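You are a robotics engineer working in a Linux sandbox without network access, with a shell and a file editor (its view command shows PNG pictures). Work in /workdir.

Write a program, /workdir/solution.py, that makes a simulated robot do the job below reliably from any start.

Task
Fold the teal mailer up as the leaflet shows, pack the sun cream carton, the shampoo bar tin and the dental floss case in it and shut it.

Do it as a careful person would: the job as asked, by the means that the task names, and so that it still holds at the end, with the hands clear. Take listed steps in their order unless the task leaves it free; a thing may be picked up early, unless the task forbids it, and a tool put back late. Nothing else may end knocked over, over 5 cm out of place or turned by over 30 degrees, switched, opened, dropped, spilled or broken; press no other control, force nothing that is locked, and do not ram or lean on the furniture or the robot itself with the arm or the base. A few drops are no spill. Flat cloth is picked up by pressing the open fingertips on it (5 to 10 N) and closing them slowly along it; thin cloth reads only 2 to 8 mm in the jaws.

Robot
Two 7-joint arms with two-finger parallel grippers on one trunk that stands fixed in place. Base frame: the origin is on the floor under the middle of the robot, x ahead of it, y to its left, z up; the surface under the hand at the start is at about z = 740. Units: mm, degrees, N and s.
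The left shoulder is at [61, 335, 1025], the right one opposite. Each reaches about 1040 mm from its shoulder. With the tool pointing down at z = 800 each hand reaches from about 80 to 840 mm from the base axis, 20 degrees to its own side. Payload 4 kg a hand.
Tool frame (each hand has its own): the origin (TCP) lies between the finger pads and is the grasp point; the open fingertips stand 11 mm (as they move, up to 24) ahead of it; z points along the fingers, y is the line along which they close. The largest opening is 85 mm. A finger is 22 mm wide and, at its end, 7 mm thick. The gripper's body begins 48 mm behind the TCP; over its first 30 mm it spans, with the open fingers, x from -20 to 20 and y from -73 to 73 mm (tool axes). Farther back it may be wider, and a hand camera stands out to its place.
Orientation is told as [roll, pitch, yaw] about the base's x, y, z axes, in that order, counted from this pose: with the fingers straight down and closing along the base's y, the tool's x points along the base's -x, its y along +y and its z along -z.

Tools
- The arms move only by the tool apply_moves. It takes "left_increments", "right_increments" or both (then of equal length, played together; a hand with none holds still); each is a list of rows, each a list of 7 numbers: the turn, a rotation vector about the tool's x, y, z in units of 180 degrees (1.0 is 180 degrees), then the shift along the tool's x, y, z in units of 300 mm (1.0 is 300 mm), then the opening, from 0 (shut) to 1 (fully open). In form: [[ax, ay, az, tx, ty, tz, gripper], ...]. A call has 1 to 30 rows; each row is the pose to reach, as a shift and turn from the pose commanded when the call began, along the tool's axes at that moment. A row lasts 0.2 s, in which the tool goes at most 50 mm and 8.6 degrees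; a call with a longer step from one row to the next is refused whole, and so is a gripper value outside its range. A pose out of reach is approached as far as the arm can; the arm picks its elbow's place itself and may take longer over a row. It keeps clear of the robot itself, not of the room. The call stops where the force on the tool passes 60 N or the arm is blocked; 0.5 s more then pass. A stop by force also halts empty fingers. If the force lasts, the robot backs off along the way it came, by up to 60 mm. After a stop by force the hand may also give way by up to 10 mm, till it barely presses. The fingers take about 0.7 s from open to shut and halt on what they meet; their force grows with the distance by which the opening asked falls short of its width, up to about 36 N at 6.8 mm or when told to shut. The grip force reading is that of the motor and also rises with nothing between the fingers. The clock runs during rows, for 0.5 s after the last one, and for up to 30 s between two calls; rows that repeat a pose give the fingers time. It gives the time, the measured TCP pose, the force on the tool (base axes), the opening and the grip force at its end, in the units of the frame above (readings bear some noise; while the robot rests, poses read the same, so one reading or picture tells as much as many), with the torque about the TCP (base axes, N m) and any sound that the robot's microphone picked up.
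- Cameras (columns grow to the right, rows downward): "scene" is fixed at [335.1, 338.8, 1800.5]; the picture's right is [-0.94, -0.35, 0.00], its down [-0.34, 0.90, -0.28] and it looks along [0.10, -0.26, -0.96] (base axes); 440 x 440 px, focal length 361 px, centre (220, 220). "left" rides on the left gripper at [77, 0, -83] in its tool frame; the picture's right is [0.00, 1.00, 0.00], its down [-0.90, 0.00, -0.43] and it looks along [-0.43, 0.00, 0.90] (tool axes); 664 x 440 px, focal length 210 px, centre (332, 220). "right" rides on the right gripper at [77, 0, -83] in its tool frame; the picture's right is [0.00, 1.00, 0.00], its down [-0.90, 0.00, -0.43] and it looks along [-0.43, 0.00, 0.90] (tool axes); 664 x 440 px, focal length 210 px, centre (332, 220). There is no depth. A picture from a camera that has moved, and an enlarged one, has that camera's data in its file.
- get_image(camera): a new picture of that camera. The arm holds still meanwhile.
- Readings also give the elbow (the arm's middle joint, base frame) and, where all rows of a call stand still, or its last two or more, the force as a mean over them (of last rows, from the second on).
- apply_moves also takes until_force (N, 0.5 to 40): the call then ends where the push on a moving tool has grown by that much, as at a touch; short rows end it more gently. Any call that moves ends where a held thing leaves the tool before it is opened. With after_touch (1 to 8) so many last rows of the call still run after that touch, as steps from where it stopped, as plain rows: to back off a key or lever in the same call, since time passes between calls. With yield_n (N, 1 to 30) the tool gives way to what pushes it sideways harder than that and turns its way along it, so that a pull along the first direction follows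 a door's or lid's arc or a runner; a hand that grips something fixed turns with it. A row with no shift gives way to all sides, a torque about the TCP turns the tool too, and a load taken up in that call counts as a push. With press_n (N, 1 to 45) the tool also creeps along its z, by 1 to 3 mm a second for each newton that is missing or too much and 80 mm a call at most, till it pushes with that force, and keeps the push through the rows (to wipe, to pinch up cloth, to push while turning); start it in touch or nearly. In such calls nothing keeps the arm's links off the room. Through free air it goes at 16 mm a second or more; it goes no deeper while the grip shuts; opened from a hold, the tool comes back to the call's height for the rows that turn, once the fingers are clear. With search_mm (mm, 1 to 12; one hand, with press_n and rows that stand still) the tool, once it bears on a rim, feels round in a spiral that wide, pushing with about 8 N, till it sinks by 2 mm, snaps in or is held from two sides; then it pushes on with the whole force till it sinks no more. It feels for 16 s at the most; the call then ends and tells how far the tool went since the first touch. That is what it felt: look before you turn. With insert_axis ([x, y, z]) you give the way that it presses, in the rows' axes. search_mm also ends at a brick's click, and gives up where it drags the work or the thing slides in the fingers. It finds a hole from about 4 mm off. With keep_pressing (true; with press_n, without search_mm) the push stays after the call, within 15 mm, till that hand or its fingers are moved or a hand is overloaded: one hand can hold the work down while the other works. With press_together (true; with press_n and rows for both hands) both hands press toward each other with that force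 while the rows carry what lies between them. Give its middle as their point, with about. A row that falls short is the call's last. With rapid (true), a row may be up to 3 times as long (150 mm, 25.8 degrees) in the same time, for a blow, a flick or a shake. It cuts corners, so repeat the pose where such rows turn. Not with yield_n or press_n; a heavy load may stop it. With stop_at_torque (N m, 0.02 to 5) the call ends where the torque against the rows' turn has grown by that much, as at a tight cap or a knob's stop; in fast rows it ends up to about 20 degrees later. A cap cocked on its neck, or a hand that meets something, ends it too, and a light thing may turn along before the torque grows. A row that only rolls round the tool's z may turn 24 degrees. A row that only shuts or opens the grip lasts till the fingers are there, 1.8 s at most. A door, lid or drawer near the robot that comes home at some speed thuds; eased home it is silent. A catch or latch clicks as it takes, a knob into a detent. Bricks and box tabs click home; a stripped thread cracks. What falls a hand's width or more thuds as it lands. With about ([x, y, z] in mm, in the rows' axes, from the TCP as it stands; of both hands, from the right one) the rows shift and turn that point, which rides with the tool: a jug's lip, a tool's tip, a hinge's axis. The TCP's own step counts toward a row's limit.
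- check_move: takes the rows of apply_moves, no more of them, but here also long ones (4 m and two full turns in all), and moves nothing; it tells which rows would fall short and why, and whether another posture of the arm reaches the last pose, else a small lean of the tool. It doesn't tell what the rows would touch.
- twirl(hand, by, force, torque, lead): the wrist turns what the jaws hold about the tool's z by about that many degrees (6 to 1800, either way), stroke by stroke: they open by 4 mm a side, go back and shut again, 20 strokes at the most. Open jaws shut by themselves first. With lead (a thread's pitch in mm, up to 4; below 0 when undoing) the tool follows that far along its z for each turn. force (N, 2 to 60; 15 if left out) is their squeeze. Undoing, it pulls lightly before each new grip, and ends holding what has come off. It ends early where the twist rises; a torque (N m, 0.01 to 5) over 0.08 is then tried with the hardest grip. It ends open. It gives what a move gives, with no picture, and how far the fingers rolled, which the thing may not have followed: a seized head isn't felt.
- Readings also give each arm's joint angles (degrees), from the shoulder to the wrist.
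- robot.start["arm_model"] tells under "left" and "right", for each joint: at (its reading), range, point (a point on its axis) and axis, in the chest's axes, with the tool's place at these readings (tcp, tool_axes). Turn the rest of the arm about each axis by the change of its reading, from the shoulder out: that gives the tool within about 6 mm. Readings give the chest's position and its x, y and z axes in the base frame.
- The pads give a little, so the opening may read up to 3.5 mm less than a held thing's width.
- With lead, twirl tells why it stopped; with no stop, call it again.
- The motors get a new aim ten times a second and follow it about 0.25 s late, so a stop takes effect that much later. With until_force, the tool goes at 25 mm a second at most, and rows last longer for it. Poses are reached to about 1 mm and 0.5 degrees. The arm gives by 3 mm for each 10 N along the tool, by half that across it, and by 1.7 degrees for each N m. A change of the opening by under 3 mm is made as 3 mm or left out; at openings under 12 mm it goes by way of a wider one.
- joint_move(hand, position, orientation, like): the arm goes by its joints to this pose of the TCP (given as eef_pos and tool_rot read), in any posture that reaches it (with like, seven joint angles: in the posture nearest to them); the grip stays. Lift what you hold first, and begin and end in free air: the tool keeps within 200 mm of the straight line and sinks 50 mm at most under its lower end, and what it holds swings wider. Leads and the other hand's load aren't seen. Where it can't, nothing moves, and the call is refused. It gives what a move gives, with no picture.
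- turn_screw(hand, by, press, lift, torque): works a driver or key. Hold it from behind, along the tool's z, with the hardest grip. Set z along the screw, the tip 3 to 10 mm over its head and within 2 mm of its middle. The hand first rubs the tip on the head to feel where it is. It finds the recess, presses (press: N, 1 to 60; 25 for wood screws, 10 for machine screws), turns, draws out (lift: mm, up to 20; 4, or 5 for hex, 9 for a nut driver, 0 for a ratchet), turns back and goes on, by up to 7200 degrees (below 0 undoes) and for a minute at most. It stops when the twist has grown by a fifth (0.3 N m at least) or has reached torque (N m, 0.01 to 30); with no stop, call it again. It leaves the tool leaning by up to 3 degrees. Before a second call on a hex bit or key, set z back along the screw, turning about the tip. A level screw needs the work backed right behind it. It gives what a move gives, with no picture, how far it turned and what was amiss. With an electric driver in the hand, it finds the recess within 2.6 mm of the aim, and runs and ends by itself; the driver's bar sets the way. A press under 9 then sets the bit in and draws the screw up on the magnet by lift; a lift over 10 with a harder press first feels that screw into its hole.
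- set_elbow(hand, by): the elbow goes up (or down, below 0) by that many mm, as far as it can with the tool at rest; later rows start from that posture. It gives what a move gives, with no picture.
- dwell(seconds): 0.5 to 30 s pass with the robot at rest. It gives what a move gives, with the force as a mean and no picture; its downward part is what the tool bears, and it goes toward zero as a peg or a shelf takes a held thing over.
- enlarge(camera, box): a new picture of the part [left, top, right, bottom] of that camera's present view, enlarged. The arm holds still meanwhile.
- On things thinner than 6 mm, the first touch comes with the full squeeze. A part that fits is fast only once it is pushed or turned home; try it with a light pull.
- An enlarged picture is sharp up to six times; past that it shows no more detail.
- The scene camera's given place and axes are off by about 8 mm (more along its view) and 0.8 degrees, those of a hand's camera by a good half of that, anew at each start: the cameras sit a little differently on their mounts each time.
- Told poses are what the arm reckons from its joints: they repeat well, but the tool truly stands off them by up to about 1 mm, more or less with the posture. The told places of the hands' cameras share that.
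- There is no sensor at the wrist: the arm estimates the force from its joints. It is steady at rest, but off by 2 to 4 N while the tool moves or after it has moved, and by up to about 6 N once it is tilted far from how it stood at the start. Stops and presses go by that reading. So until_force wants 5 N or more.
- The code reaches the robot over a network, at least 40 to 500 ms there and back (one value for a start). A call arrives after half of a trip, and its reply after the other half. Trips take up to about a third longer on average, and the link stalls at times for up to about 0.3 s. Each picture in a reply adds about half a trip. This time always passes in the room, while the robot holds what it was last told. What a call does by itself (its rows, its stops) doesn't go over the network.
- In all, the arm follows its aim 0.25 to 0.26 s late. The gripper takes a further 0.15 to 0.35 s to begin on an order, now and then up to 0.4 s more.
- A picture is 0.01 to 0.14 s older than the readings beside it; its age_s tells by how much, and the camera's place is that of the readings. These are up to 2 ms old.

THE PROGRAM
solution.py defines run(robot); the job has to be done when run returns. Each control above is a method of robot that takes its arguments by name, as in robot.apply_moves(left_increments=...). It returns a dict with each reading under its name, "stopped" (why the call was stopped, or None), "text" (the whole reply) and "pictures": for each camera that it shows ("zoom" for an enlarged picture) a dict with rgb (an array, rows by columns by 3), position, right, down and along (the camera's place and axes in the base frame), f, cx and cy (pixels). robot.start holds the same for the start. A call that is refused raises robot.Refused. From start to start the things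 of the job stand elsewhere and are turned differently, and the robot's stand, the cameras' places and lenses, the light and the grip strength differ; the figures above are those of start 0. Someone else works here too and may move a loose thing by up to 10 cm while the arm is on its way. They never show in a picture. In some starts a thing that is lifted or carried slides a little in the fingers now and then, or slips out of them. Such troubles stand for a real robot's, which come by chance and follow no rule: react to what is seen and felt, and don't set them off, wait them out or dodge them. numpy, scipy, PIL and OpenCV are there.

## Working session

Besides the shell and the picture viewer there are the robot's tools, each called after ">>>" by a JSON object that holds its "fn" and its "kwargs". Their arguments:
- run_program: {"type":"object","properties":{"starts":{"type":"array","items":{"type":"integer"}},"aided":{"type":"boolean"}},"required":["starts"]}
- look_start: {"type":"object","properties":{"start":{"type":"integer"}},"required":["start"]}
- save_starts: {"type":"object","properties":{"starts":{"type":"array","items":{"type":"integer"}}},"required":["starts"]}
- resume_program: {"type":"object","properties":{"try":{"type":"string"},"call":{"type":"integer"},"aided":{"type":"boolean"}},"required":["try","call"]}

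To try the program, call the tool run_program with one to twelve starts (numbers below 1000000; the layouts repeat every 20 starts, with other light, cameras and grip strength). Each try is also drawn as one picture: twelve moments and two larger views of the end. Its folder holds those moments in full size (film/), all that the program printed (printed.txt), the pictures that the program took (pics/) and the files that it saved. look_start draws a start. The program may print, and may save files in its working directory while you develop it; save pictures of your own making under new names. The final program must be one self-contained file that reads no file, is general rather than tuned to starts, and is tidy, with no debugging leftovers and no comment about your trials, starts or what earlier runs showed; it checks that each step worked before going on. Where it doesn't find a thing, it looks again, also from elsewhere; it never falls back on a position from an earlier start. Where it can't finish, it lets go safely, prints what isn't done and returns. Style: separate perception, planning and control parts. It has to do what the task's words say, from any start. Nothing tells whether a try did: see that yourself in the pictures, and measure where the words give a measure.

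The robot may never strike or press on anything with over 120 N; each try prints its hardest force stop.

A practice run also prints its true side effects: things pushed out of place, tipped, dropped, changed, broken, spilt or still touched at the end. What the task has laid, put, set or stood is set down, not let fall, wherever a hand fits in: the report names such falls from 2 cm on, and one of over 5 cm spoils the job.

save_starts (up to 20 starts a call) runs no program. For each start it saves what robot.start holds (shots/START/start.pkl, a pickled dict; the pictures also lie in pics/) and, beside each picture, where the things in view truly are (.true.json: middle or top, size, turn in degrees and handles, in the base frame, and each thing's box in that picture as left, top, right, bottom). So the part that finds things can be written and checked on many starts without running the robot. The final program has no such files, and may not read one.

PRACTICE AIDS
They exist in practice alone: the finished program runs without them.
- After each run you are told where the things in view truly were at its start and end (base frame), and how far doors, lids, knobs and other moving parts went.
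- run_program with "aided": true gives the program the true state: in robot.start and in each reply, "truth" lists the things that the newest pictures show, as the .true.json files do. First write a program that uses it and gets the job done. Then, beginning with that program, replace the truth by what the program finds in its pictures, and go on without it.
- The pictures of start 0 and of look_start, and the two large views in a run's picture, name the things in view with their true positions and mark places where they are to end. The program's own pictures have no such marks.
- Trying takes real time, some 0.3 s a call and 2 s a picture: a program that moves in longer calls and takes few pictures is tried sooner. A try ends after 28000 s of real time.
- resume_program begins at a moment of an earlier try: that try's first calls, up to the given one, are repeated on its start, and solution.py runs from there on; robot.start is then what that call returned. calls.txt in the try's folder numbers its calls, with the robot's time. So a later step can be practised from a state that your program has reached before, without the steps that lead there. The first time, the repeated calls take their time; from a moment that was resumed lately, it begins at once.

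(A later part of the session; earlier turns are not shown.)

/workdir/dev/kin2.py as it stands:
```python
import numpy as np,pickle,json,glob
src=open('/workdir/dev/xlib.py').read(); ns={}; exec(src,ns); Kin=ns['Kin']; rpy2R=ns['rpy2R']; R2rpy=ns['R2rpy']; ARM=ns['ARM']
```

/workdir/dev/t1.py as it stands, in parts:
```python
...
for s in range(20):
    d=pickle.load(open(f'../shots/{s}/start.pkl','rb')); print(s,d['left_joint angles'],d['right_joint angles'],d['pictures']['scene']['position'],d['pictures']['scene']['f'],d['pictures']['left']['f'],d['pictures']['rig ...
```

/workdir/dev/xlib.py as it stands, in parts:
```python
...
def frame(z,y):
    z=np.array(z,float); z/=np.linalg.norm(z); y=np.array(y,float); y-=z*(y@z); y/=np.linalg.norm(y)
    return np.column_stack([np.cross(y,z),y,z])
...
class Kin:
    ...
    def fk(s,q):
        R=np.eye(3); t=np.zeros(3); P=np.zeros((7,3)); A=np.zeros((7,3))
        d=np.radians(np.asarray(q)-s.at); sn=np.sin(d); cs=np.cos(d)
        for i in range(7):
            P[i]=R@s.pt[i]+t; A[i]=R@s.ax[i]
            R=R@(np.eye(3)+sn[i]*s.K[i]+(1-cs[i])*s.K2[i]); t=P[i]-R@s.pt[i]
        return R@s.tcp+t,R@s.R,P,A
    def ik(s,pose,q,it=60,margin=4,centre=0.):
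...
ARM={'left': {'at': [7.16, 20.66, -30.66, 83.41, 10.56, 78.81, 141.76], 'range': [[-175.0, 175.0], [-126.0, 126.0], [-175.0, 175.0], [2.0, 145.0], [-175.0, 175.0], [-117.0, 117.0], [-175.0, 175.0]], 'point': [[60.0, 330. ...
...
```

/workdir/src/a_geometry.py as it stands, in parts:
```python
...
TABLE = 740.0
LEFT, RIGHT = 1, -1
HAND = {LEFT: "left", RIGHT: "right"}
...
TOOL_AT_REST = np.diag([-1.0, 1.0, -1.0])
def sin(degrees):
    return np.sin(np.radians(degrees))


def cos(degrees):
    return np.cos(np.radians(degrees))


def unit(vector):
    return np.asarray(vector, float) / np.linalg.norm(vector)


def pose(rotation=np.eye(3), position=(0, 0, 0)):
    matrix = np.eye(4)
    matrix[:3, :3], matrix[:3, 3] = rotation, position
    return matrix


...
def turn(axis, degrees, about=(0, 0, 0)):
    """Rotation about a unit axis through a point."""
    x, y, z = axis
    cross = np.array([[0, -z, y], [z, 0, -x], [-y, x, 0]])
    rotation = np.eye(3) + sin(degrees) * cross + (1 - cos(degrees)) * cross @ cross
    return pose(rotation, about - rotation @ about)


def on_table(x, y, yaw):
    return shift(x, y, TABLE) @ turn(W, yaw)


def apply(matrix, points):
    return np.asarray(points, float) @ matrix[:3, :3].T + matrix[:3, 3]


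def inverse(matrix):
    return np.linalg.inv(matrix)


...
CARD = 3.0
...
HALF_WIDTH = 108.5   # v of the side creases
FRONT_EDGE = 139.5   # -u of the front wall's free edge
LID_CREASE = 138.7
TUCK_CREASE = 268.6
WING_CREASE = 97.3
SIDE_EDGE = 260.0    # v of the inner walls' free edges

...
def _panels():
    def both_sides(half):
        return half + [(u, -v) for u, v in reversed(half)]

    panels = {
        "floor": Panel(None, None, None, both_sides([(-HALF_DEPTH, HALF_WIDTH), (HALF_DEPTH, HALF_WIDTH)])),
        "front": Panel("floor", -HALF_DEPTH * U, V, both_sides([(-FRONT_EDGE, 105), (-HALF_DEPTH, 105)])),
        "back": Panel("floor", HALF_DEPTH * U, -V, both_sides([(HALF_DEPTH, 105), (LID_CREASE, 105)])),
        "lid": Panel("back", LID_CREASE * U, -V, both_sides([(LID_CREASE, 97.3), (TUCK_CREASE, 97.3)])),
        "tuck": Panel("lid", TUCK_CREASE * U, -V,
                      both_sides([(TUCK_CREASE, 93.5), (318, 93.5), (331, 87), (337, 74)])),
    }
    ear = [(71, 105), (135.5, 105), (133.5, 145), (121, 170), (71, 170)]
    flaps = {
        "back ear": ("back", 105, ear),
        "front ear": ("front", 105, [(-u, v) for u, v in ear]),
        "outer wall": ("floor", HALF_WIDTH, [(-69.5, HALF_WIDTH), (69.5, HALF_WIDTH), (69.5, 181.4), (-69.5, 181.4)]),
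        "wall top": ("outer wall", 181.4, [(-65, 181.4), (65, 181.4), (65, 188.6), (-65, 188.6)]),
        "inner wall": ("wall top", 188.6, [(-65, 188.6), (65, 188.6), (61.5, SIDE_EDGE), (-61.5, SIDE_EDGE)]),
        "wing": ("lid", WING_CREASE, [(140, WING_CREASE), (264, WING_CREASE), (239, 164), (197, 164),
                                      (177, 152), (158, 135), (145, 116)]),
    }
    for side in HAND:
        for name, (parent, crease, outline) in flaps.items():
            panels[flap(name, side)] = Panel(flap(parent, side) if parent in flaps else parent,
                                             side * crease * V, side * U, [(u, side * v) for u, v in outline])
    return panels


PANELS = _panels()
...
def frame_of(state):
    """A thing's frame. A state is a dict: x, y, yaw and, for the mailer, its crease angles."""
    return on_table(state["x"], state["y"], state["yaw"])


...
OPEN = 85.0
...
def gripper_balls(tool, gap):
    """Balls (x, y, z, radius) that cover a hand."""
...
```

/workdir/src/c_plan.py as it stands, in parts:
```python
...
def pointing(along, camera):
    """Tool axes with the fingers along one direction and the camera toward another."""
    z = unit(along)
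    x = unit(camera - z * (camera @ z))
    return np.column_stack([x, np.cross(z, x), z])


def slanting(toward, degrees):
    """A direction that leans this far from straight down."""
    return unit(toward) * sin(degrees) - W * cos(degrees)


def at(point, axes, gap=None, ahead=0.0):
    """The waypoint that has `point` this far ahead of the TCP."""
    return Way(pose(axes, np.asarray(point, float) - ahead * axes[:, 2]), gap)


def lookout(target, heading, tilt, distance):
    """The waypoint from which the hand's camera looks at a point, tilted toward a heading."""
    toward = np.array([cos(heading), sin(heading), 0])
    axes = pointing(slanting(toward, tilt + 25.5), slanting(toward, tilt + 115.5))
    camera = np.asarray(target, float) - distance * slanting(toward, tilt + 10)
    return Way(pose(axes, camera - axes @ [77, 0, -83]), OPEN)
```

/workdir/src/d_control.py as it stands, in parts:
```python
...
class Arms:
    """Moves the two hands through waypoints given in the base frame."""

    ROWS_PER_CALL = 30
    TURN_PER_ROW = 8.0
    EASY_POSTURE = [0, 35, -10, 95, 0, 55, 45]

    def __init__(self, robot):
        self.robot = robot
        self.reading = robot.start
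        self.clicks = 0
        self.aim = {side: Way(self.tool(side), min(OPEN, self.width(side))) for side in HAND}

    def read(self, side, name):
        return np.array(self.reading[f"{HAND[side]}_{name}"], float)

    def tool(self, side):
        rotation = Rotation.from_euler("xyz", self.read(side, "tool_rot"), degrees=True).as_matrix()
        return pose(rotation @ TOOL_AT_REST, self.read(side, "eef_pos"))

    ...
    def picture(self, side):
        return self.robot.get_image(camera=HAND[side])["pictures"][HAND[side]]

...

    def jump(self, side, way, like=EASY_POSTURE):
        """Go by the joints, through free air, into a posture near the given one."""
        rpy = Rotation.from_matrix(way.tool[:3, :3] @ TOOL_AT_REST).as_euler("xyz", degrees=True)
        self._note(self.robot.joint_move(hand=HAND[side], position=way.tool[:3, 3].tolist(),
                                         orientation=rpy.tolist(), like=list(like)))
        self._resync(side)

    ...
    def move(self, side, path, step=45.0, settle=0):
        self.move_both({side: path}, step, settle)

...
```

```bash
cd /workdir/src; python3 - <<'E'
import pickle,numpy as np
print({tuple(np.round(pickle.load(open(f'../shots/{s}/start.pkl','rb'))['chest position'])) for s in range(20)})
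s=open('c_plan.py').read()
s=s[:s.index('def lookout')]+'''def lookout(x, y, height, heading, lean):
    """A waypoint above the table, with the fingers leaning toward the camera's heading."""
    toward = np.array([cos(heading), sin(heading), 0])
    return at([x, y, TABLE + height], pointing(slanting(toward, lean), slanting(toward, lean + 90)), OPEN)


HOME = {LEFT: lookout(450, 480, 260, -90, 45), RIGHT: lookout(450, -130, 260, 90, 45)}
SURVEY = {LEFT: [lookout(500, 270, 310, -150, 12), lookout(430, 190, 310, 20, 0)],
          RIGHT: [lookout(450, 70, 300, 150, 12), lookout(420, 60, 300, -20, 0)]}
'''
open('c_plan.py','w').write(s)
s=open('d_control.py').read()
s=s.replace("    EASY_POSTURE = [0, 35, -10, 95, 0, 55, 45]\n","").replace("like=EASY_POSTURE","like")
open('d_control.py','w').write(s)
E
cat a_geometry.py c_plan.py d_control.py > /tmp/s.py; python3 - <<'E'
exec(open('/workdir/dev/kin2.py').read()); exec(open('/tmp/s.py').read())
for side in HAND:
    K=Kin(ARM[HAND[side]])
    for w in [HOME[side]]+SURVEY[side]:
        for seed in ([-50,40,-40,90,0,60,100],[-20,35,-50,100,0,40,70]):
            q,ok=K.ik((w.tool[:3,3],w.tool[:3,:3]),seed,centre=1); print(side,ok,q.round(),K.fk(q)[2][3].round(),end='')
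        print()
E
```

```text
{(np.float64(-0.0), np.float64(0.0), np.float64(1025.0))}
1 True [-68.  46. -48.  78.  -7.  88. 116.] [ 164.  613. 1319.]1 True [-73.  52. -61.  78.   1.  88. 108.] [ 149.  644. 1291.]
1 True [-26.  36. -54.  72.  19.  93. 125.] [ 274.  441. 1370.]1 True [-28.  38. -61.  71.  23.  95. 121.] [ 282.  457. 1359.]
1 True [-24.  24. -66.  90.  22.  80. -63.] [ 208.  407. 1411.]1 True [  6.  13. -18.  91.   4.  76. -45.] [ 156.  325. 1435.]
-1 True [-43.  33. -59. 108. -22.  48.  95.] [ 220. -490. 1380.]-1 True [-47.  38. -68. 108. -13.  45.  86.] [ 228. -522. 1360.]
-1 True [ 21.  46. -49.  52.  21.  94.  92.] [ 342. -230. 1321.]-1 True [ 20.  47. -51.  52.  23.  94.  91.] [ 346. -232. 1318.]
-1 True [ 25.  38. -46.  64.  27.  88. -86.] [ 295. -228. 1359.]-1 True [ 44.  32.  -7.  65.   4.  84. -70.] [ 223. -183. 1384.]
```

```bash
cd /workdir/src; cat >> c_plan.py <<'E'
HOME_POSTURE = {LEFT: [-68, 46, -48, 78, -7, 88, 116], RIGHT: [-43, 33, -59, 108, -22, 48, 95]}
E
cat > ../dev/x1.py <<'E'

import pickle
def run(robot):
    arms=Arms(robot); T={}
    for t in robot.start['truth']: T[t['name']]=t
    rec=[]
    def shot(side,tag):
        r=robot.get_image(camera=HAND[side])
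        for t in r['truth']: T[t['name']]=t
        rec.append((tag,side,dict(r['pictures'][HAND[side]]),{k:v for k,v in arms.reading.items() if k[:4] in('left','righ')}))
        print(tag,arms.read(side,'joint angles').round(),np.linalg.norm(arms.tool(side)-arms.aim[side].tool).round(),file=open('log.txt','a'))
    for side in HAND: arms.jump(side,HOME[side],HOME_POSTURE[side])
    for side in HAND:
        shot(side,'cal')
        for w in SURVEY[side]: arms.move(side,[w]); shot(side,'cal')
        arms.move(side,[HOME[side]])
    b=np.array(T['shampoo bar tin']['centre'])
    for w in (lookout(b[0],b[1]-20,300,90,10),lookout(b[0],b[1],150,120,0)):
        arms.move(RIGHT,[w]); shot(RIGHT,'items')
    pickle.dump((rec,T),open('rec.pkl','wb'))
E
cat a_geometry.py c_plan.py d_control.py ../dev/x1.py > ../solution.py
```

```text
(no output)
```

>>> {"fn": "run_program", "kwargs": {"starts": [16,15], "aided": true}}

```text
start 16: the program ran to its end; ended at 39 s after 18 calls; force stops 0; side effects: none; picture: runs/034_start16/film.png
truly, at the start (base frame, mm): teal mailer middle [391.0, 260.0, 741.0], turned -99.0 degrees; sun cream carton middle [580.0, -227.0, 756.0], turned 2.0 degrees; teal mailer inside top [395.0, 259.0, 743.0], turned -99.0 degrees; shampoo bar tin middle [570.0, -147.0, 755.0], turned -9.0 degrees; dental floss case middle [592.0, -62.0, 754.0], turned 5.0 degrees; teal mailer back wall middle [493.0, 243.0, 741.0], turned to -0.0 degrees (shut 90.0, open 0.0); teal mailer left back ear middle [513.0, 377.0, 741.0], turned to 0.0 degrees (shut 90.0, open 0.0); teal mailer lid middle [593.0, 227.0, 741.0], turned to -0.0 degrees (shut 90.0, open 0.0); teal mailer left outer wall middle [415.0, 403.0, 741.0],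 turned to 0.0 degrees (shut 90.0, open 0.0); teal mailer right back ear middle [469.0, 110.0, 741.0], turned to 0.0 degrees (shut 90.0, open 0.0); teal mailer left lid wing middle [614.0, 349.0, 741.0], turned to 0.0 degrees (shut 90.0, open 0.0); teal mailer left wall top middle [421.0, 442.0, 741.0], turned to 0.0 degrees (shut 90.0, open 0.0); teal mailer front wall middle [289.0, 277.0, 741.0], turned to 0.0 degrees (shut 90.0, open 0.0); teal mailer right outer wall middle [367.0, 117.0, 741.0], turned to 0.0 degrees (shut 90.0, open 0.0); teal mailer right lid wing middle [573.0, 104.0, 741.0], turned to 0.0 degrees (shut 90.0, open 0.0); teal mailer left front ear middle [313.0, 410.0, 741.0], turned to -0.0 degrees (shut 90.0, open 0.0)
truly, at the end (base frame, mm): teal mailer middle [391.0, 260.0, 741.0], turned -99.0 degrees; sun cream carton middle [580.0, -227.0, 756.0], turned 2.0 degrees; teal mailer inside top [395.0, 259.0, 743.0], turned -99.0 degrees; shampoo bar tin middle [570.0, -147.0, 755.0], turned -9.0 degrees; dental floss case middle [592.0, -62.0, 754.0], turned 5.0 degrees; toiletry board middle [582.0, -142.0, 745.0], turned -1.0 degrees; teal mailer left inner wall middle [427.0, 481.0, 741.0], turned to 0.0 degrees (shut 90.0, open 0.0); teal mailer left wall top middle [421.0, 442.0, 741.0], turned to 0.0 degrees (shut 90.0, open 0.0); teal mailer left outer wall middle [415.0, 403.0, 741.0], turned to 0.0 degrees (shut 90.0, open 0.0); teal mailer left back ear middle [513.0, 377.0, 741.0], turned to 0.0 degrees (shut 90.0, open 0.0); teal mailer right lid wing middle [573.0, 104.0, 741.0], turned to 0.0 degrees (shut 90.0, open 0.0); teal mailer left front ear middle [313.0, 410.0, 741.0], turned to -0.0 degrees (shut 90.0, open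 0.0); teal mailer right back ear middle [469.0, 110.0, 741.0], turned to 0.0 degrees (shut 90.0, open 0.0); teal mailer right inner wall middle [354.0, 39.0, 741.0], turned to 0.0 degrees (shut 90.0, open 0.0); teal mailer left lid wing middle [614.0, 349.0, 741.0], turned to 0.0 degrees (shut 90.0, open 0.0); teal mailer right wall top middle [361.0, 78.0, 741.0], turned to 0.0 degrees (shut 90.0, open 0.0)
truly, parts that move: teal mailer back wall turns from 90 (shut) to 0 (open) degrees: -0 at the start, -0 to -0 on the way, -0 at the end; teal mailer left back ear turns from 90 (shut) to 0 (open) degrees: 0 at the start, 0 to 0 on the way, 0 at the end; teal mailer lid turns from 90 (shut) to 0 (open) degrees: -0 at the start, -0 to -0 on the way, -0 at the end; teal mailer left outer wall turns from 90 (shut) to 0 (open) degrees: 0 at the start, 0 to 0 on the way, 0 at the end; teal mailer right back ear turns from 90 (shut) to 0 (open) degrees: 0 at the start, 0 to 0 on the way, 0 at the end; teal mailer left lid wing turns from 90 (shut) to 0 (open) degrees: 0 at the start, 0 to 0 on the way, 0 at the end; teal mailer left wall top turns from 90 (shut) to 0 (open) degrees: 0 at the start, 0 to 0 on the way, 0 at the end; teal mailer front wall turns from 90 (shut) to 0 (open) degrees: 0 at the start, 0 to 0 on the way, 0 at the end

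start 15: the program ran to its end; ended at 48 s after 18 calls; force stops 0; side effects: none; picture: runs/034_start15/film.png
truly, at the start (base frame, mm): teal mailer middle [387.0, 108.0, 741.0], turned -98.0 degrees; sun cream carton middle [500.0, -258.0, 756.0], turned -104.0 degrees; teal mailer inside top [391.0, 107.0, 743.0], turned -98.0 degrees; shampoo bar tin middle [580.0, -269.0, 755.0], turned -115.0 degrees; dental floss case middle [656.0, -313.0, 754.0], turned -101.0 degrees; teal mailer back wall middle [489.0, 93.0, 741.0], turned to -0.0 degrees (shut 90.0, open 0.0); teal mailer left back ear middle [508.0, 227.0, 741.0], turned to 0.0 degrees (shut 90.0, open 0.0); teal mailer lid middle [589.0, 78.0, 741.0], turned to -0.0 degrees (shut 90.0, open 0.0); teal mailer left lid wing middle [608.0, 201.0, 741.0], turned to 0.0 degrees (shut 90.0, open 0.0); teal mailer left outer wall middle [408.0, 251.0, 741.0], turned to 0.0 degrees (shut 90.0, open 0.0); toiletry board middle [582.0, -282.0, 745.0], turned -107.0 degrees; teal mailer tuck flap middle [686.0, 64.0, 741.0], turned to -0.0 degrees (shut 90.0, open 0.0); teal mailer left wall top middle [414.0, 291.0, 741.0], turned to 0.0 degrees (shut 90.0, open 0.0); teal mailer right back ear middle [468.0, -40.0, 741.0], turned to 0.0 degrees (shut 90.0, open 0.0); teal mailer right lid wing middle [572.0, -45.0, 741.0], turned to 0.0 degrees (shut 90.0, open 0.0); teal mailer left inner wall middle [420.0, 330.0, 741.0], turned to 0.0 degrees (shut 90.0, open 0.0)
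truly, at the end (base frame, mm): teal mailer middle [387.0, 108.0, 741.0], turned -98.0 degrees; sun cream carton middle [500.0, -258.0, 756.0], turned -104.0 degrees; teal mailer inside top [391.0, 107.0, 743.0], turned -98.0 degrees; shampoo bar tin middle [580.0, -269.0, 755.0], turned -115.0 degrees; dental floss case middle [656.0, -313.0, 754.0], turned -101.0 degrees; toiletry board middle [582.0, -282.0, 745.0], turned -107.0 degrees; teal mailer right lid wing middle [572.0, -45.0, 741.0], turned to 0.0 degrees (shut 90.0, open 0.0); teal mailer right back ear middle [468.0, -40.0, 741.0], turned to 0.0 degrees (shut 90.0, open 0.0); teal mailer left inner wall middle [420.0, 330.0, 741.0], turned to 0.0 degrees (shut 90.0, open 0.0); teal mailer right inner wall middle [354.0, -114.0, 741.0], turned to 0.0 degrees (shut 90.0, open 0.0); teal mailer left wall top middle [414.0, 291.0, 741.0], turned to 0.0 degrees (shut 90.0, open 0.0); teal mailer right wall top middle [360.0, -75.0, 741.0], turned to 0.0 degrees (shut 90.0, open 0.0); teal mailer left outer wall middle [408.0, 251.0, 741.0], turned to 0.0 degrees (shut 90.0, open 0.0); teal mailer right outer wall middle [366.0, -35.0, 741.0], turned to 0.0 degrees (shut 90.0, open 0.0); teal mailer left back ear middle [508.0, 227.0, 741.0], turned to 0.0 degrees (shut 90.0, open 0.0); teal mailer left front ear middle [306.0, 256.0, 741.0], turned to -0.0 degrees (shut 90.0, open 0.0)
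truly, parts that move: teal mailer back wall turns from 90 (shut) to 0 (open) degrees: -0 at the start, -0 to -0 on the way, -0 at the end; teal mailer left back ear turns from 90 (shut) to 0 (open) degrees: 0 at the start, 0 to 0 on the way, 0 at the end; teal mailer lid turns from 90 (shut) to 0 (open) degrees: -0 at the start, -0 to -0 on the way, -0 at the end; teal mailer left lid wing turns from 90 (shut) to 0 (open) degrees: 0 at the start, 0 to 0 on the way, 0 at the end; teal mailer left outer wall turns from 90 (shut) to 0 (open) degrees: 0 at the start, 0 to 0 on the way, 0 at the end; teal mailer tuck flap turns from 90 (shut) to 0 (open) degrees: -0 at the start, -0 to -0 on the way, -0 at the end; teal mailer left wall top turns from 90 (shut) to 0 (open) degrees: 0 at the start, 0 to 0 on the way, 0 at the end; teal mailer right back ear turns from 90 (shut) to 0 (open) degrees: 0 at the start, 0 to 0 on the way, 0 at the end
```

```bash
cd /workdir/dev; cat ../runs/034_start1*/log.txt | tr '\n' ';' | sed -E 's/\. +/ /g; s/ +/ /g'; python3 - <<'E'
import pickle
from PIL import Image
rec,T=pickle.load(open('/workdir/runs/034_start16/rec.pkl','rb'))
W=Image.new('RGB',(498*4,330*2))
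for i,r in enumerate(rec): W.paste(Image.fromarray(r[2]['rgb']).resize((498,330)),((i%4)*498,(i//4)*330))
W.save('/tmp/m.png')
E
```

```text
cal [-68 46 -47 78 -8 89 117.] 0.0;cal [-25 36 -54 71 19 93 124.] 1.0;cal [ 3 14 -22 91 5 76 -46.] 1.0;cal [-43 33 -59 108 -22 48 95.] 0.0;cal [ 22 45 -46 52 19 93 93.] 2.0;cal [ 45 32 -5 65 3 84 -69.] 1.0;items [-26 38 -50 67 18 84 72.] 1.0;items [-20 47 -49 82 36 67 86.] 0.0;cal [-68 46 -48 78 -8 88 116.] 0.0;cal [-26 36 -55 72 19 93 125.] 0.0;cal [ 4 14 -21 91 5 76 -46.] 0.0;cal [-43 33 -59 108 -22 48 94.] 0.0;cal [ 22 45 -47 52 20 93 93.] 1.0;cal [ 45 31 -5 66 3 83 -69.] 1.0;items [-12 37 -47 67 18 81 60.] 1.0;items [ -4 48 -46 78 35 68 75.] 1.0;
```

View /tmp/m.png

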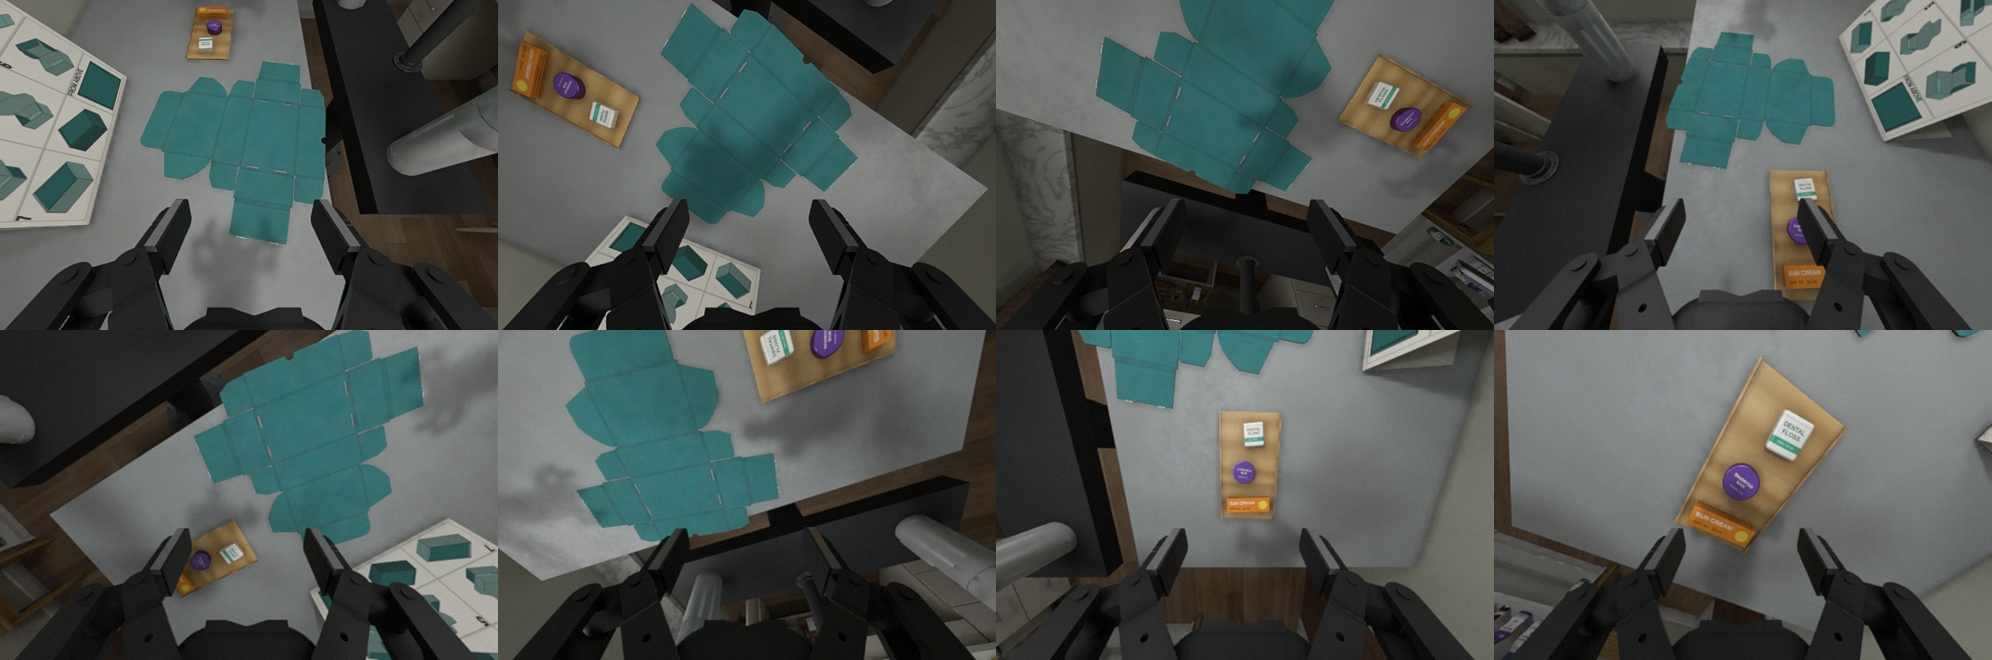

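```bash
cd /workdir/src; cat > b_perception.py <<'E'


# ======================================================================================
# Perception: models are fitted to the outlines of coloured patches in the hands' pictures
# ======================================================================================

class View:
    """A picture, white-balanced on the table, with the robot's own parts masked out."""

    def __init__(self, picture, side, robot_balls, mount_error):
        self.side = side
        self.focal, self.centre = picture["f"], np.array([picture["cx"], picture["cy"]]) - 0.5
        axes = np.column_stack([picture["right"], picture["down"], picture["along"]])
        self.told = pose(Rotation.from_matrix(axes).as_matrix(), picture["position"])
        self.remount(mount_error)
        rgb = cv2.GaussianBlur(np.asarray(picture["rgb"], np.float32), (0, 0), 0.7)
        self.size = np.array(rgb.shape[1::-1])
        self.free = self._free_of(robot_balls)
        self.rgb = rgb / self._table_colour(rgb)
        self._patches = {}

    def remount(self, error):
        """Correct the camera's told pose by a turn (3 angles) and a shift in its own axes."""
        self.camera = self.told @ pose(Rotation.from_rotvec(error[:3], degrees=True).as_matrix(), error[3:])
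        self._to_camera = inverse(self.camera)

    def project(self, points):
        local = apply(self._to_camera, points)
        return self.centre + self.focal * local[..., :2] / np.maximum(local[..., 2:], 10.0)

    def on_plane(self, pixels, z):
        """Where the rays of these pixels meet a level plane."""
        flat = (np.asarray(pixels, float) - self.centre) / self.focal
        rays = np.concatenate([flat, np.ones_like(flat[..., :1])], axis=-1) @ self.camera[:3, :3].T
        return self.camera[:3, 3] + rays * (z - self.camera[2, 3]) / np.minimum(rays[..., 2:], -0.05)

    def _free_of(self, balls):
        free = np.ones(self.size[::-1], np.uint8)
        directions = np.array([[cos(a) * cos(b), sin(a) * cos(b), sin(b)]
                               for a in range(0, 360, 45) for b in (-80, -40, 0, 40, 80)])
        for *centre, radius in balls:
            if apply(self._to_camera, centre)[2] > radius:
                hull = cv2.convexHull(self.project(centre + radius * directions).astype(np.int32))
                cv2.fillConvexPoly(free, hull, 0)
        return cv2.erode(free, np.ones((7, 7), np.uint8))

    def _table_colour(self, rgb):
        pixels = rgb[self.free > 0][::5]
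        top = pixels.max(axis=1)
        grey = pixels[(top - pixels.min(axis=1) < 0.33 * top) & (top > 0.4 * np.percentile(top, 95))]
        return np.median(grey if len(grey) > 100 else pixels, axis=0)

    def patch(self, colour):
        """The pixels of a colour, and a picture that falls off evenly across their border."""
        if colour not in self._patches:
            mask, strength = colour(*np.moveaxis(self.rgb, 2, 0))
            self._patches[colour] = mask.astype(np.uint8), np.maximum(strength, 0).astype(np.float32)
        return self._patches[colour]


def sample(image, pixels):
    """Bilinear samples at an (n, m, 2) array of pixels; zero outside the picture."""
    return cv2.remap(image.astype(np.float32), pixels.astype(np.float32), None, cv2.INTER_LINEAR)


def excess(a, b):
    return (a - b) / (a + b + 0.08)


def teal(r, g, b):
    return (excess(g, r) > 0.19) & (excess(b, r) > 0.15), g - r


class Shape:
    """Flat faces (part, corners, outward normal) on rigid parts, and the colour they have."""

    def __init__(self, faces, parts, colour, spacing):
        self.parts, self.colour = parts, colour
        names = [part for part, _, _ in faces]
        self.names = sorted(set(names))
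        self.face_part = np.array([self.names.index(name) for name in names])
        self.normals = np.array([normal for _, _, normal in faces], float)
        longest = max(len(corners) for _, corners, _ in faces)
        self.corners = np.array([list(c) + [c[-1]] * (longest - len(c)) for _, c, _ in faces], float)
        border = []
        for index, (_, corners, normal) in enumerate(faces):
            corners = np.array(corners, float)
            for a, b in zip(corners, np.roll(corners, -1, axis=0)):
                outward = unit(np.cross(b - a, normal))
                outward *= np.sign(outward @ (a - corners.mean(axis=0)))
                count = max(1, round(np.linalg.norm(b - a) / spacing))
                border += [(index, a + (b - a) * (k + 0.5) / count, unit(b - a), outward) for k in range(count)]
        self.border_face, self.border, self.tangent, self.outward = map(np.array, zip(*border))

    def places(self, state):
        """Each face's place in the base frame."""
        parts = self.parts(state)
        return (frame_of(state) @ np.array([parts[name] for name in self.names]))[self.face_part]

    def border_points(self, places, chosen, offset=0.0):
        places = places[self.border_face[chosen]]
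        return np.einsum("nij,nj->ni", places[:, :3, :3], self.border[chosen] + offset) + places[:, :3, 3]

    def draw(self, places, view, scale=1):
        """The shape's mask in a view, and which faces look toward the camera."""
        corners = np.einsum("fij,fnj->fni", places[:, :3, :3], self.corners) + places[:, None, :3, 3]
        normals = np.einsum("fij,fj->fi", places[:, :3, :3], self.normals)
        facing = np.sum(normals * (view.camera[:3, 3] - corners[:, 0]), axis=1) > 0
        mask = np.zeros(-(-view.size[::-1] // scale), np.uint8)
        for polygon in (view.project(corners[facing]) * 16 / scale).astype(np.int32):
            cv2.fillConvexPoly(mask, polygon, 1, shift=4)
        return mask, facing


MAILER = Shape([(name, [(u, v, w) for u, v in panel.outline], normal)
                for name, panel in PANELS.items() for w, normal in ((0, -W), (CARD, W))], folded, teal, 7.0)

Outline = namedtuple("Outline", "view chosen normals found expected")


def find_outline(shape, state, view, reach):
    """Pair points of the shape's silhouette with the colour's border within `reach` pixels."""
    places = shape.places(state)
    drawn, facing = shape.draw(places, view)
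    chosen = np.flatnonzero(facing[shape.border_face])
    pixels, ahead, beyond = (view.project(shape.border_points(places, chosen, offset))
                             for offset in (0.0, shape.tangent[chosen], shape.outward[chosen]))
    normals = (ahead - pixels)[:, ::-1] * [1, -1]
    normals /= np.linalg.norm(normals, axis=1, keepdims=True) + 1e-9
    normals *= np.where(np.sum(normals * (beyond - pixels), axis=1) < 0, -1, 1)[:, None]

    def across(image, offsets):
        return sample(image, pixels[:, None] + offsets[..., None] * normals[:, None])

    clear = (across(drawn, np.array([2.0, 4.0, 6.0])).max(axis=1) < 0.3) \
        & (across(view.free, np.array([-5.0, 0.0, 5.0])).min(axis=1) > 0.9)
    offsets = np.arange(-reach, reach + 1.0)
    mask, strength = view.patch(shape.colour)
    inside = across(mask, offsets) > 0.5
    steps = inside[:, :-1] & ~inside[:, 1:] & (across(view.free, offsets)[:, 1:] > 0.9)
    middles = offsets[:-1] + 0.5
    near = middles[np.argmin(np.where(steps, np.abs(middles), np.inf), axis=1)]
    fine = near[:, None] + np.arange(-3.0, 3.1, 0.5)
    fall = np.maximum(-np.diff(across(strength, fine), axis=1), 0) ** 2 + 1e-12
    border = np.sum(fall * (fine[:, 1:] - 0.25), axis=1) / fall.sum(axis=1)
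    good = clear & steps.any(axis=1)
    return Outline(view, chosen[good], normals[good], (pixels + border[:, None] * normals)[good], clear.sum())


def outline_errors(shape, state, outlines):
    places = shape.places(state)
    return np.concatenate([np.sum(o.normals * (o.view.project(shape.border_points(places, o.chosen)) - o.found), axis=1)
                           for o in outlines])


def robust_step(errors_at, values, prior, spread, scale):
    """One Gauss-Newton step that discounts errors beyond `scale` and keeps near a prior."""
    errors = errors_at(values)
    slopes = np.column_stack([(errors_at(values + 0.05 * e) - errors) / 0.05 for e in np.eye(len(values))])
    step = np.zeros(len(values))
    for _ in range(4):
        weights = 0.3 / (1 + ((errors + slopes @ step) / scale) ** 2) ** 2
        step = np.linalg.solve(slopes.T @ (slopes * weights[:, None]) + np.diag(spread ** -2.0),
                               (prior - values) / spread ** 2 - slopes.T @ (weights * errors))
    return values + step


def support(shape, state, views):
    """The share of the silhouette that lies on the colour's border."""
    outlines = [find_outline(shape, state, view, 4) for view in views]
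    close = np.sum(np.abs(outline_errors(shape, state, outlines)) < 1.6)
    return close / (sum(o.expected for o in outlines) + 8)


def refine(shape, state, spreads, views, reaches=(12, 8, 5, 4, 3)):
    """Fit the values named in `spreads` to the outlines, each within about its spread."""
    names = list(spreads)
    prior = values = np.array([state.get(name, 0.0) for name in names], float)
    for reach in reaches:
        outlines = [find_outline(shape, {**state, **dict(zip(names, values))}, view, reach) for view in views]
        values = robust_step(lambda x: outline_errors(shape, {**state, **dict(zip(names, x))}, outlines),
                             values, prior, np.array(list(spreads.values()), float), reach / 2.5)
    return {**state, **dict(zip(names, values))}


def calibrate(state, views):
    """Fit the flat mailer's place together with both cameras' mounting errors."""
    def unpack(x):
        mounts = {LEFT: x[3:9], RIGHT: x[9:15]}
        for view in views:
            view.remount(mounts[view.side])
        return {**state, "x": x[0], "y": x[1], "yaw": x[2]}, mounts

    prior = values = np.array([state["x"], state["y"], state["yaw"]] + [0.0] * 12)
    spread = np.array([50, 50, 20] + [0.4, 0.4, 0.4, 4, 4, 4] * 2)
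    for reach in (12, 8, 6, 4, 3, 3):
        outlines = [find_outline(MAILER, unpack(values)[0], view, reach) for view in views]
        values = robust_step(lambda x: outline_errors(MAILER, unpack(x)[0], outlines),
                             values, prior, spread, reach / 2.5)
    return unpack(values)
E
cat > ../dev/lib.py <<'E'
import glob,pickle,sys,time
from PIL import Image
def load(parts='abc'):
    g=sys._getframe(1).f_globals
    for f in sorted(glob.glob('/workdir/src/[%s]_*.py'%parts)): exec(compile(open(f).read(),f,'exec'),g)
E
cat > ../dev/p1.py <<'E'
from lib import *; load()
np.set_printoptions(precision=2,suppress=True,linewidth=200)
def balls(rd):
    o=[]
    for s,h in HAND.items():
        T=pose(Rotation.from_euler('xyz',rd[h+'_tool_rot'],degrees=True).as_matrix()@TOOL_AT_REST,rd[h+'_eef_pos']); o.append(gripper_balls(T,rd[h+'_width']))
    return np.vstack(o)
CEN={'':(0,0),' back wall':(102.7,0),' front wall':(-103,0),' lid':(203.8,0),' left outer wall':(0,145),' right outer wall':(0,-145),' left wall top':(0,185),' right wall top':(0,-185)}
def true_state(T):
    m=T['teal mailer']; A=[];B=[]
    for k,v in CEN.items():
        if 'teal mailer'+k in T: A.append(v); B.append(T['teal mailer'+k]['centre'][:2])
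    A=np.array(A,float);B=np.array(B); a=A-A.mean(0); b=B-B.mean(0)
    yaw=np.degrees(np.arctan2(np.sum(a[:,0]*b[:,1]-a[:,1]*b[:,0]),np.sum(a*b))); o=B.mean(0)-turn(W,yaw)[:2,:2]@A.mean(0)
    return dict(x=o[0],y=o[1],yaw=yaw)
if __name__=='__main__':
  pts=[]
  for f in sorted(glob.glob('/workdir/runs/034*/rec.pkl')):
    rec,T=pickle.load(open(f,'rb')); ts=true_state(T); t0=time.time()
    views=[View(p,s,balls(rd),np.zeros(6)) for tag,s,p,rd in rec if tag=='cal']; t1=time.time()
    st,m=calibrate(ts,views); print(f[14:25],np.array([st[k]-ts[k] for k in ts]),m,[round(support(MAILER,st,[v]),2) for v in views],t1-t0,time.time()-t1)
    for v in views:
        s1=refine(MAILER,st,dict(x=50,y=50,yaw=20),[v]); print(np.array([s1[k]-ts[k] for k in ts]),end=' ')
        o=find_outline(MAILER,st,v,5); pts.append(apply(inverse(frame_of(st)),v.on_plane(o.found,743)))
    print()
    # orthophoto
    uu,vv=np.meshgrid(np.arange(-160,360,.33),np.arange(280,-280,-.33)); Pw=apply(frame_of(st),np.stack([uu,vv,0*uu+3],-1)); acc=0;n=0
    for v in views:
        px=v.project(Pw); w=sample(v.free,px)/np.linalg.norm(Pw-v.camera[:3,3],axis=-1)**4*1e10; acc=acc+cv2.remap(v.rgb,px.astype(np.float32),None,1)*w[...,None]; n=n+w
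    im=np.clip(acc/(n[...,None]+1e-9)*170,0,255).astype(np.uint8)
    for pn in PANELS.values(): cv2.polylines(im,[np.array([[(u+160)/.33,(280-v)/.33] for u,v in pn.outline]).round().astype(np.int32)],True,(255,0,0),1)
    Image.fromarray(im[:900]).save('/tmp/m.png')
E
cd ../dev; OMP_NUM_THREADS=1 python3 p1.py
```

```text
034_start15 [-0.91 -0.39 -0.1 ] {1: array([ 0.34, -0.09, -0.13,  3.05,  3.35,  0.73]), -1: array([-0.13, -0.23,  0.29, -2.41,  2.25,  4.37])} [np.float64(0.95), np.float64(0.71), np.float64(0.64), np.float64(0.94), np.float64(0.78), np.float64(0.74)] 0.12540197372436523 0.13099408149719238
[-0.51 -0.7  -0.05] [-1.04 -1.07 -0.1 ] [-1.48 -3.33 -0.25] [-0.92 -0.25 -0.11] [-0.68  1.57  0.12] [-1.19  0.12 -0.16] 
034_start16 [-0.23  0.37 -0.15] {1: array([ 0.24,  0.03,  0.04, -1.29, -0.56,  6.67]), -1: array([ 0.88,  0.3 , -0.28,  0.61,  1.2 , -2.73])} [np.float64(0.86), np.float64(0.86), np.float64(0.86), np.float64(0.9), np.float64(0.78), np.float64(0.77)] 0.08130145072937012 0.12581133842468262
[-1.23  0.81 -0.39] [-0.59 -0.5  -0.33] [-0.26  0.79 -0.15] [-0.03 -0.92  0.24] [-0.39  0.57 -0.17] [0.74 1.4  0.15] 
```

View /tmp/m.png

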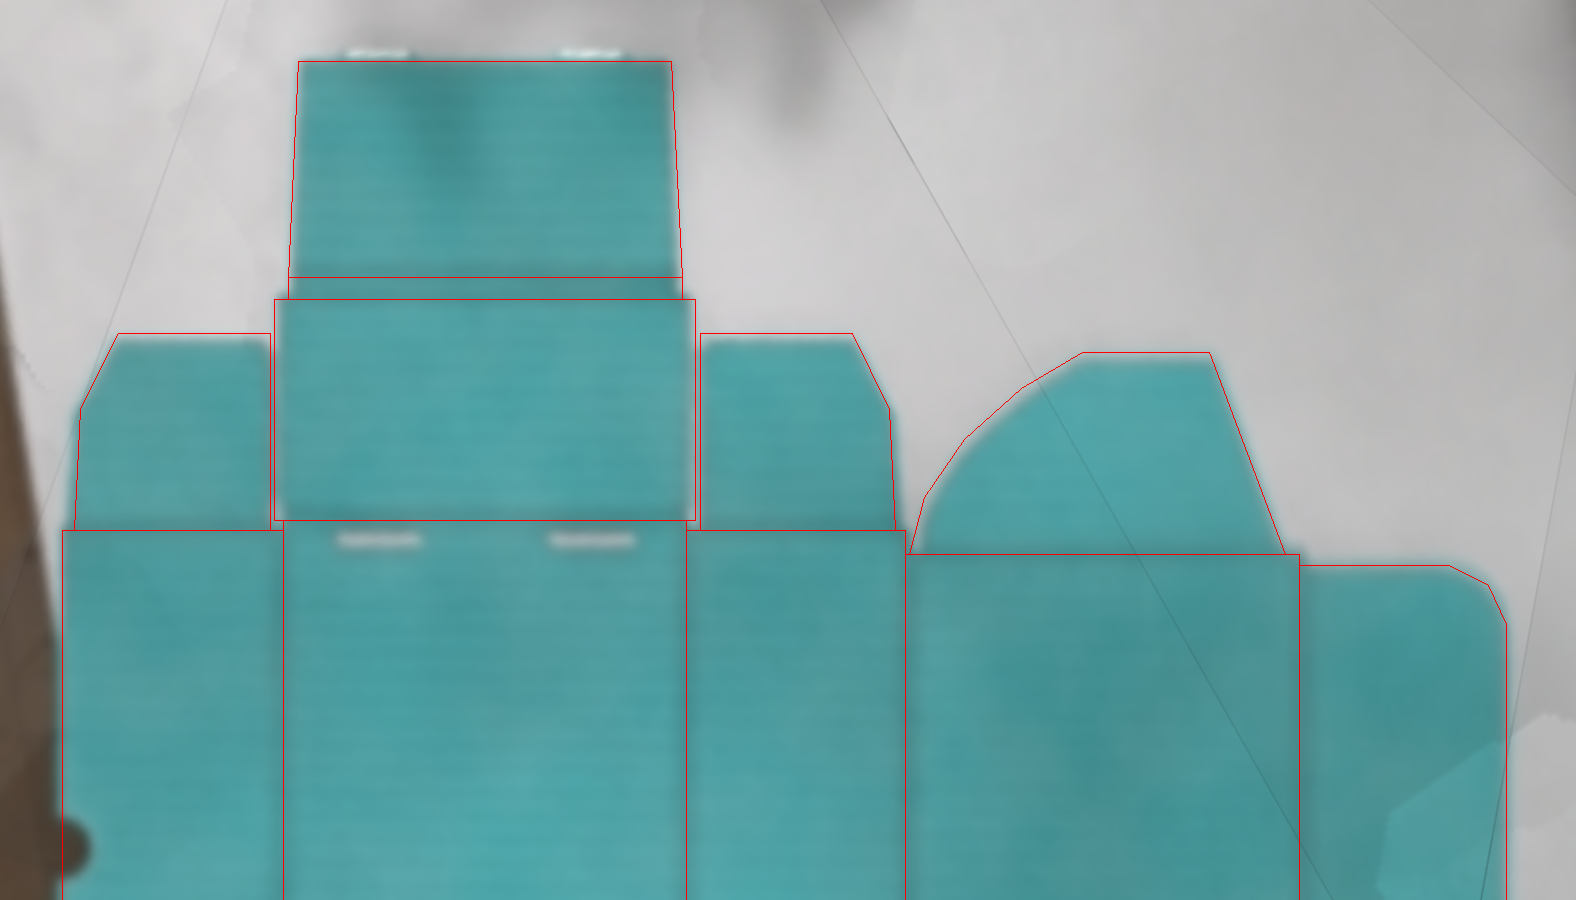

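```bash
cd /workdir/dev; cat > p2.py <<'E'
from p1 import *
from scipy.optimize import least_squares
# half outline (v>0), polyline pieces with parameters
def pieces(p):
    return [[(-p['fe'],15),(-p['fe'],100)],[(-p['e0'],108),(-p['e1'],145),(-p['e2'],p['ev']),(-76,p['ev'])],[(p['e0'],108),(p['e1'],145),(p['e2'],p['ev']),(76,p['ev'])],
      [(-p['i0'],190),(-p['i1'],p['iv']),(p['i1'],p['iv']),(p['i0'],190)],[(p['w0'],100),(p['w1'],116),(p['w2'],135),(177,p['w3']),(p['w4'],p['wv']),(p['w5'],p['wv']),(p['w6'],99)],
      [(272,p['tv']),(p['t0'],p['tv']),(331,p['t1']),(p['te'],p['t2']),(p['te'],0)]]
P0=dict(fe=139.5,e0=135.5,e1=133.5,e2=121,ev=169,i0=65,i1=61.5,iv=260,w0=143,w1=147,w2=160,w3=150,w4=199,wv=162,w5=239,w6=264,tv=93,t0=318,t1=87,te=337,t2=74)
def dist(q,p):
    A=np.array([a for pc in pieces(p) for a in pc[:-1]],float);B=np.array([a for pc in pieces(p) for a in pc[1:]],float); e=B-A
    q=np.c_[q[:,0],np.abs(q[:,1])]; d=q[:,None]-A; t=np.clip((d*e).sum(2)/(e*e).sum(1),0,1); D=np.linalg.norm(d-t[...,None]*e,axis=2); k=D.argmin(1); i=np.arange(len(q))
    s=np.sign(e[k,0]*d[i,k,1]-e[k,1]*d[i,k,0]); return D[i,k]*s
runs=[]
for f in sorted(glob.glob('/workdir/runs/034*/rec.pkl')):
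    rec,T=pickle.load(open(f,'rb')); ts=true_state(T); views=[View(p,s,balls(rd),np.zeros(6)) for tag,s,p,rd in rec if tag=='cal']
    st,m=calibrate(ts,views); ol=[find_outline(MAILER,st,v,5) for v in views]
    pts=[o.found[np.abs(dist(apply(inverse(frame_of(st)),o.view.on_plane(o.found,743))[:,:2],P0))<4] for o in ol]
    runs.append((views,pts,st,m,ts))
for usek in (0,1):
  def res(x):
    p=dict(zip(P0,x)); out=[]; n=len(P0)
    for r,(views,pts,st,m,ts) in enumerate(runs):
        y=x[n+r*19:n+r*19+19]; F=inverse(on_table(*y[:3]))
        for v,q in zip(views,pts):
            j=0 if v.side>0 else 1; v.remount(y[3+6*j:9+6*j]); d=(q-v.centre)/v.focal; r2=(d*d).sum(1,keepdims=True)
            q2=v.centre+v.focal*d*(1+usek*(y[15+j]*r2+y[17+j])*.01); w=v.on_plane(q2,743)
            out.append(dist(apply(F,w)[:,:2],p)*400/np.linalg.norm(w-v.camera[:3,3],axis=1))
        out.append(y[15:]*.01); out.append((y[:3]-[ts['x'],ts['y'],ts['yaw']])*[3,3,0])
    return np.concatenate(out)
  x0=np.r_[list(P0.values()),np.concatenate([np.r_[st['x'],st['y'],st['yaw'],m[1],m[-1],0,0,0,0] for _,_,st,m,_ in runs])]
  s=least_squares(res,x0,loss='soft_l1',f_scale=.7,max_nfev=25); print(usek,np.median(np.abs(s.fun)),{k:round(float(v),1) for k,v in zip(P0,s.x)})
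  for r,R in enumerate(runs): y=s.x[len(P0)+19*r:][:19].copy(); y[:3]-=list(R[4].values()); print(y)
E
OMP_NUM_THREADS=1 python3 p2.py
```

```text
0 0.41739067688382797 {'fe': 139.0, 'e0': 136.7, 'e1': 133.0, 'e2': 120.2, 'ev': 166.3, 'i0': 62.7, 'i1': 59.8, 'iv': 258.0, 'w0': 140.8, 'w1': 147.5, 'w2': 162.1, 'w3': 147.2, 'w4': 196.4, 'wv': 159.8, 'w5': 238.6, 'w6': 261.2, 'tv': 91.6, 't0': 318.1, 't1': 82.1, 'te': 334.3, 't2': 72.2}
[-0.44 -0.02 -0.28  0.03 -0.08  0.01  2.22 -0.81  1.91 -0.46 -0.49  0.65 -1.02 -1.49  6.93 -0.    0.   -0.   -0.  ]
[-0.43 -0.76  0.24  0.16  0.17 -0.46 -1.5  -2.46  9.94  0.87  0.28 -0.39  0.87 -0.03  0.05  0.    0.    0.    0.  ]
1 0.36403708730076856 {'fe': 139.1, 'e0': 136.8, 'e1': 133.2, 'e2': 120.2, 'ev': 166.4, 'i0': 62.8, 'i1': 59.8, 'iv': 258.0, 'w0': 140.5, 'w1': 147.6, 'w2': 162.2, 'w3': 147.1, 'w4': 196.5, 'wv': 159.9, 'w5': 238.7, 'w6': 261.3, 'tv': 91.7, 't0': 318.1, 't1': 82.5, 'te': 334.6, 't2': 72.2}
[-0.48  0.04 -0.26  0.15 -0.1  -0.02  2.47  0.26 -0.1  -0.48 -0.47  0.63 -1.14 -1.69  9.   -0.51 -0.15 -0.2   0.66]
[-0.39 -0.77  0.22  0.19  0.09 -0.44 -1.02 -2.3  10.88  0.76  0.33 -0.35  0.4  -0.85  3.29 -0.46 -0.17  0.5   1.06]
```

```bash
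cd /workdir/src; python3 - <<'E'
s=open('a_geometry.py').read()
s=s.replace("[(TUCK_CREASE, 93.5), (318, 93.5), (331, 87), (337, 74)]","[(TUCK_CREASE, 92), (319, 92), (331, 83.5), (335.3, 72)]")
s=s.replace("ear = [(71, 105), (135.5, 105), (133.5, 145), (121, 170), (71, 170)]","ear = [(71, 105), (137, 105), (133.5, 145), (120.5, 166.8), (71, 166.8)]")
s=s.replace("[(-65, 181.4), (65, 181.4), (65, 188.6), (-65, 188.6)]","[(-63, 181.4), (63, 181.4), (63, 188.6), (-63, 188.6)]").replace("[(-65, 188.6), (65, 188.6), (61.5, SIDE_EDGE), (-61.5, SIDE_EDGE)]","[(-63, 188.6), (63, 188.6), (60, SIDE_EDGE), (-60, SIDE_EDGE)]")
s=s.replace("SIDE_EDGE = 260.0","SIDE_EDGE = 258.7").replace("FRONT_EDGE = 139.5","FRONT_EDGE = 139.3")
s=s.replace("""[(140, WING_CREASE), (264, WING_CREASE), (239, 164), (197, 164),
                                      (177, 152), (158, 135), (145, 116)]""","""[(141, WING_CREASE), (262.5, WING_CREASE), (239.3, 160.3), (197, 160.3),
                                      (177, 149), (162, 135), (148, 116)]""")
open('a_geometry.py','w').write(s)
E
cd ../dev; OMP_NUM_THREADS=1 python3 p1.py; python3 - <<'E'
from p1 import *
W_=Image.new('RGB',(1800,600)); i=0
for f in sorted(glob.glob('/workdir/runs/034*/rec.pkl')):
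    rec,T=pickle.load(open(f,'rb'))
    tag,s,p,rd=rec[-1]; v=View(p,s,balls(rd),np.zeros(6))
    for j,n in enumerate(('sun cream carton','shampoo bar tin','dental floss case')):
        c=v.project(np.array(T[n]['centre'])+[0,0,8]).astype(int); k=65 if j==0 else 45
        W_.paste(Image.fromarray(p['rgb']).crop((c[0]-k,c[1]-k,c[0]+k,c[1]+k)).resize((300,300),Image.BICUBIC),(i*900+j*300,0))
        W_.paste(Image.fromarray(np.clip(v.rgb*120,0,255).astype('uint8')).crop((c[0]-k,c[1]-k,c[0]+k,c[1]+k)).resize((300,300),Image.BICUBIC),(i*900+j*300,300))
        print(n,np.percentile(v.rgb[c[1]-12:c[1]+12,c[0]-12:c[0]+12].reshape(-1,3),50,axis=0))
    c=v.project((np.array(T['shampoo bar tin']['centre'])+T['dental floss case']['centre'])/2-[0,0,8]).astype(int); print('wood',v.rgb[c[1],c[0]])
    i+=1
W_.save('/tmp/m.png')
E
```

```text
034_start15 [-0.48 -0.22 -0.24] {1: array([-0.02, -0.01, -0.02,  1.46, -0.97,  0.68]), -1: array([-0.42, -0.46,  0.62, -1.08, -0.89,  5.89])} [np.float64(0.93), np.float64(0.91), np.float64(0.91), np.float64(0.95), np.float64(0.95), np.float64(0.92)] 0.09961390495300293 0.13322877883911133
[ 0.4  -0.39 -0.2 ] [-0.63 -0.73 -0.16] [-0.33 -1.84 -0.16] [-0.78 -0.3  -0.25] [-0.47  1.   -0.27] [-0.65  0.19 -0.22] 
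034_start16 [-0.36 -0.41  0.14] {1: array([ 0.13,  0.19, -0.35, -1.82, -2.27,  8.83]), -1: array([ 0.79,  0.29, -0.32,  0.71, -0.42, -0.89])} [np.float64(0.96), np.float64(0.95), np.float64(0.94), np.float64(0.94), np.float64(0.94), np.float64(0.94)] 0.07925987243652344 0.12384796142578125
[-1.34  0.09  0.06] [-0.47 -0.89  0.08] [-0.47  0.03  0.08] [ 0.21 -1.74  0.23] [-0.47 -0.27  0.13] [0.49 0.02 0.22] 
sun cream carton [1.68 1.07 0.54]
shampoo bar tin [0.75 0.54 1.05]
dental floss case [0.91 0.93 0.87]
wood [0.91 0.72 0.47]
sun cream carton [1.2  0.72 0.27]
shampoo bar tin [0.74 0.52 1.06]
dental floss case [1.42 1.45 1.41]
wood [1.09 0.88 0.61]
```

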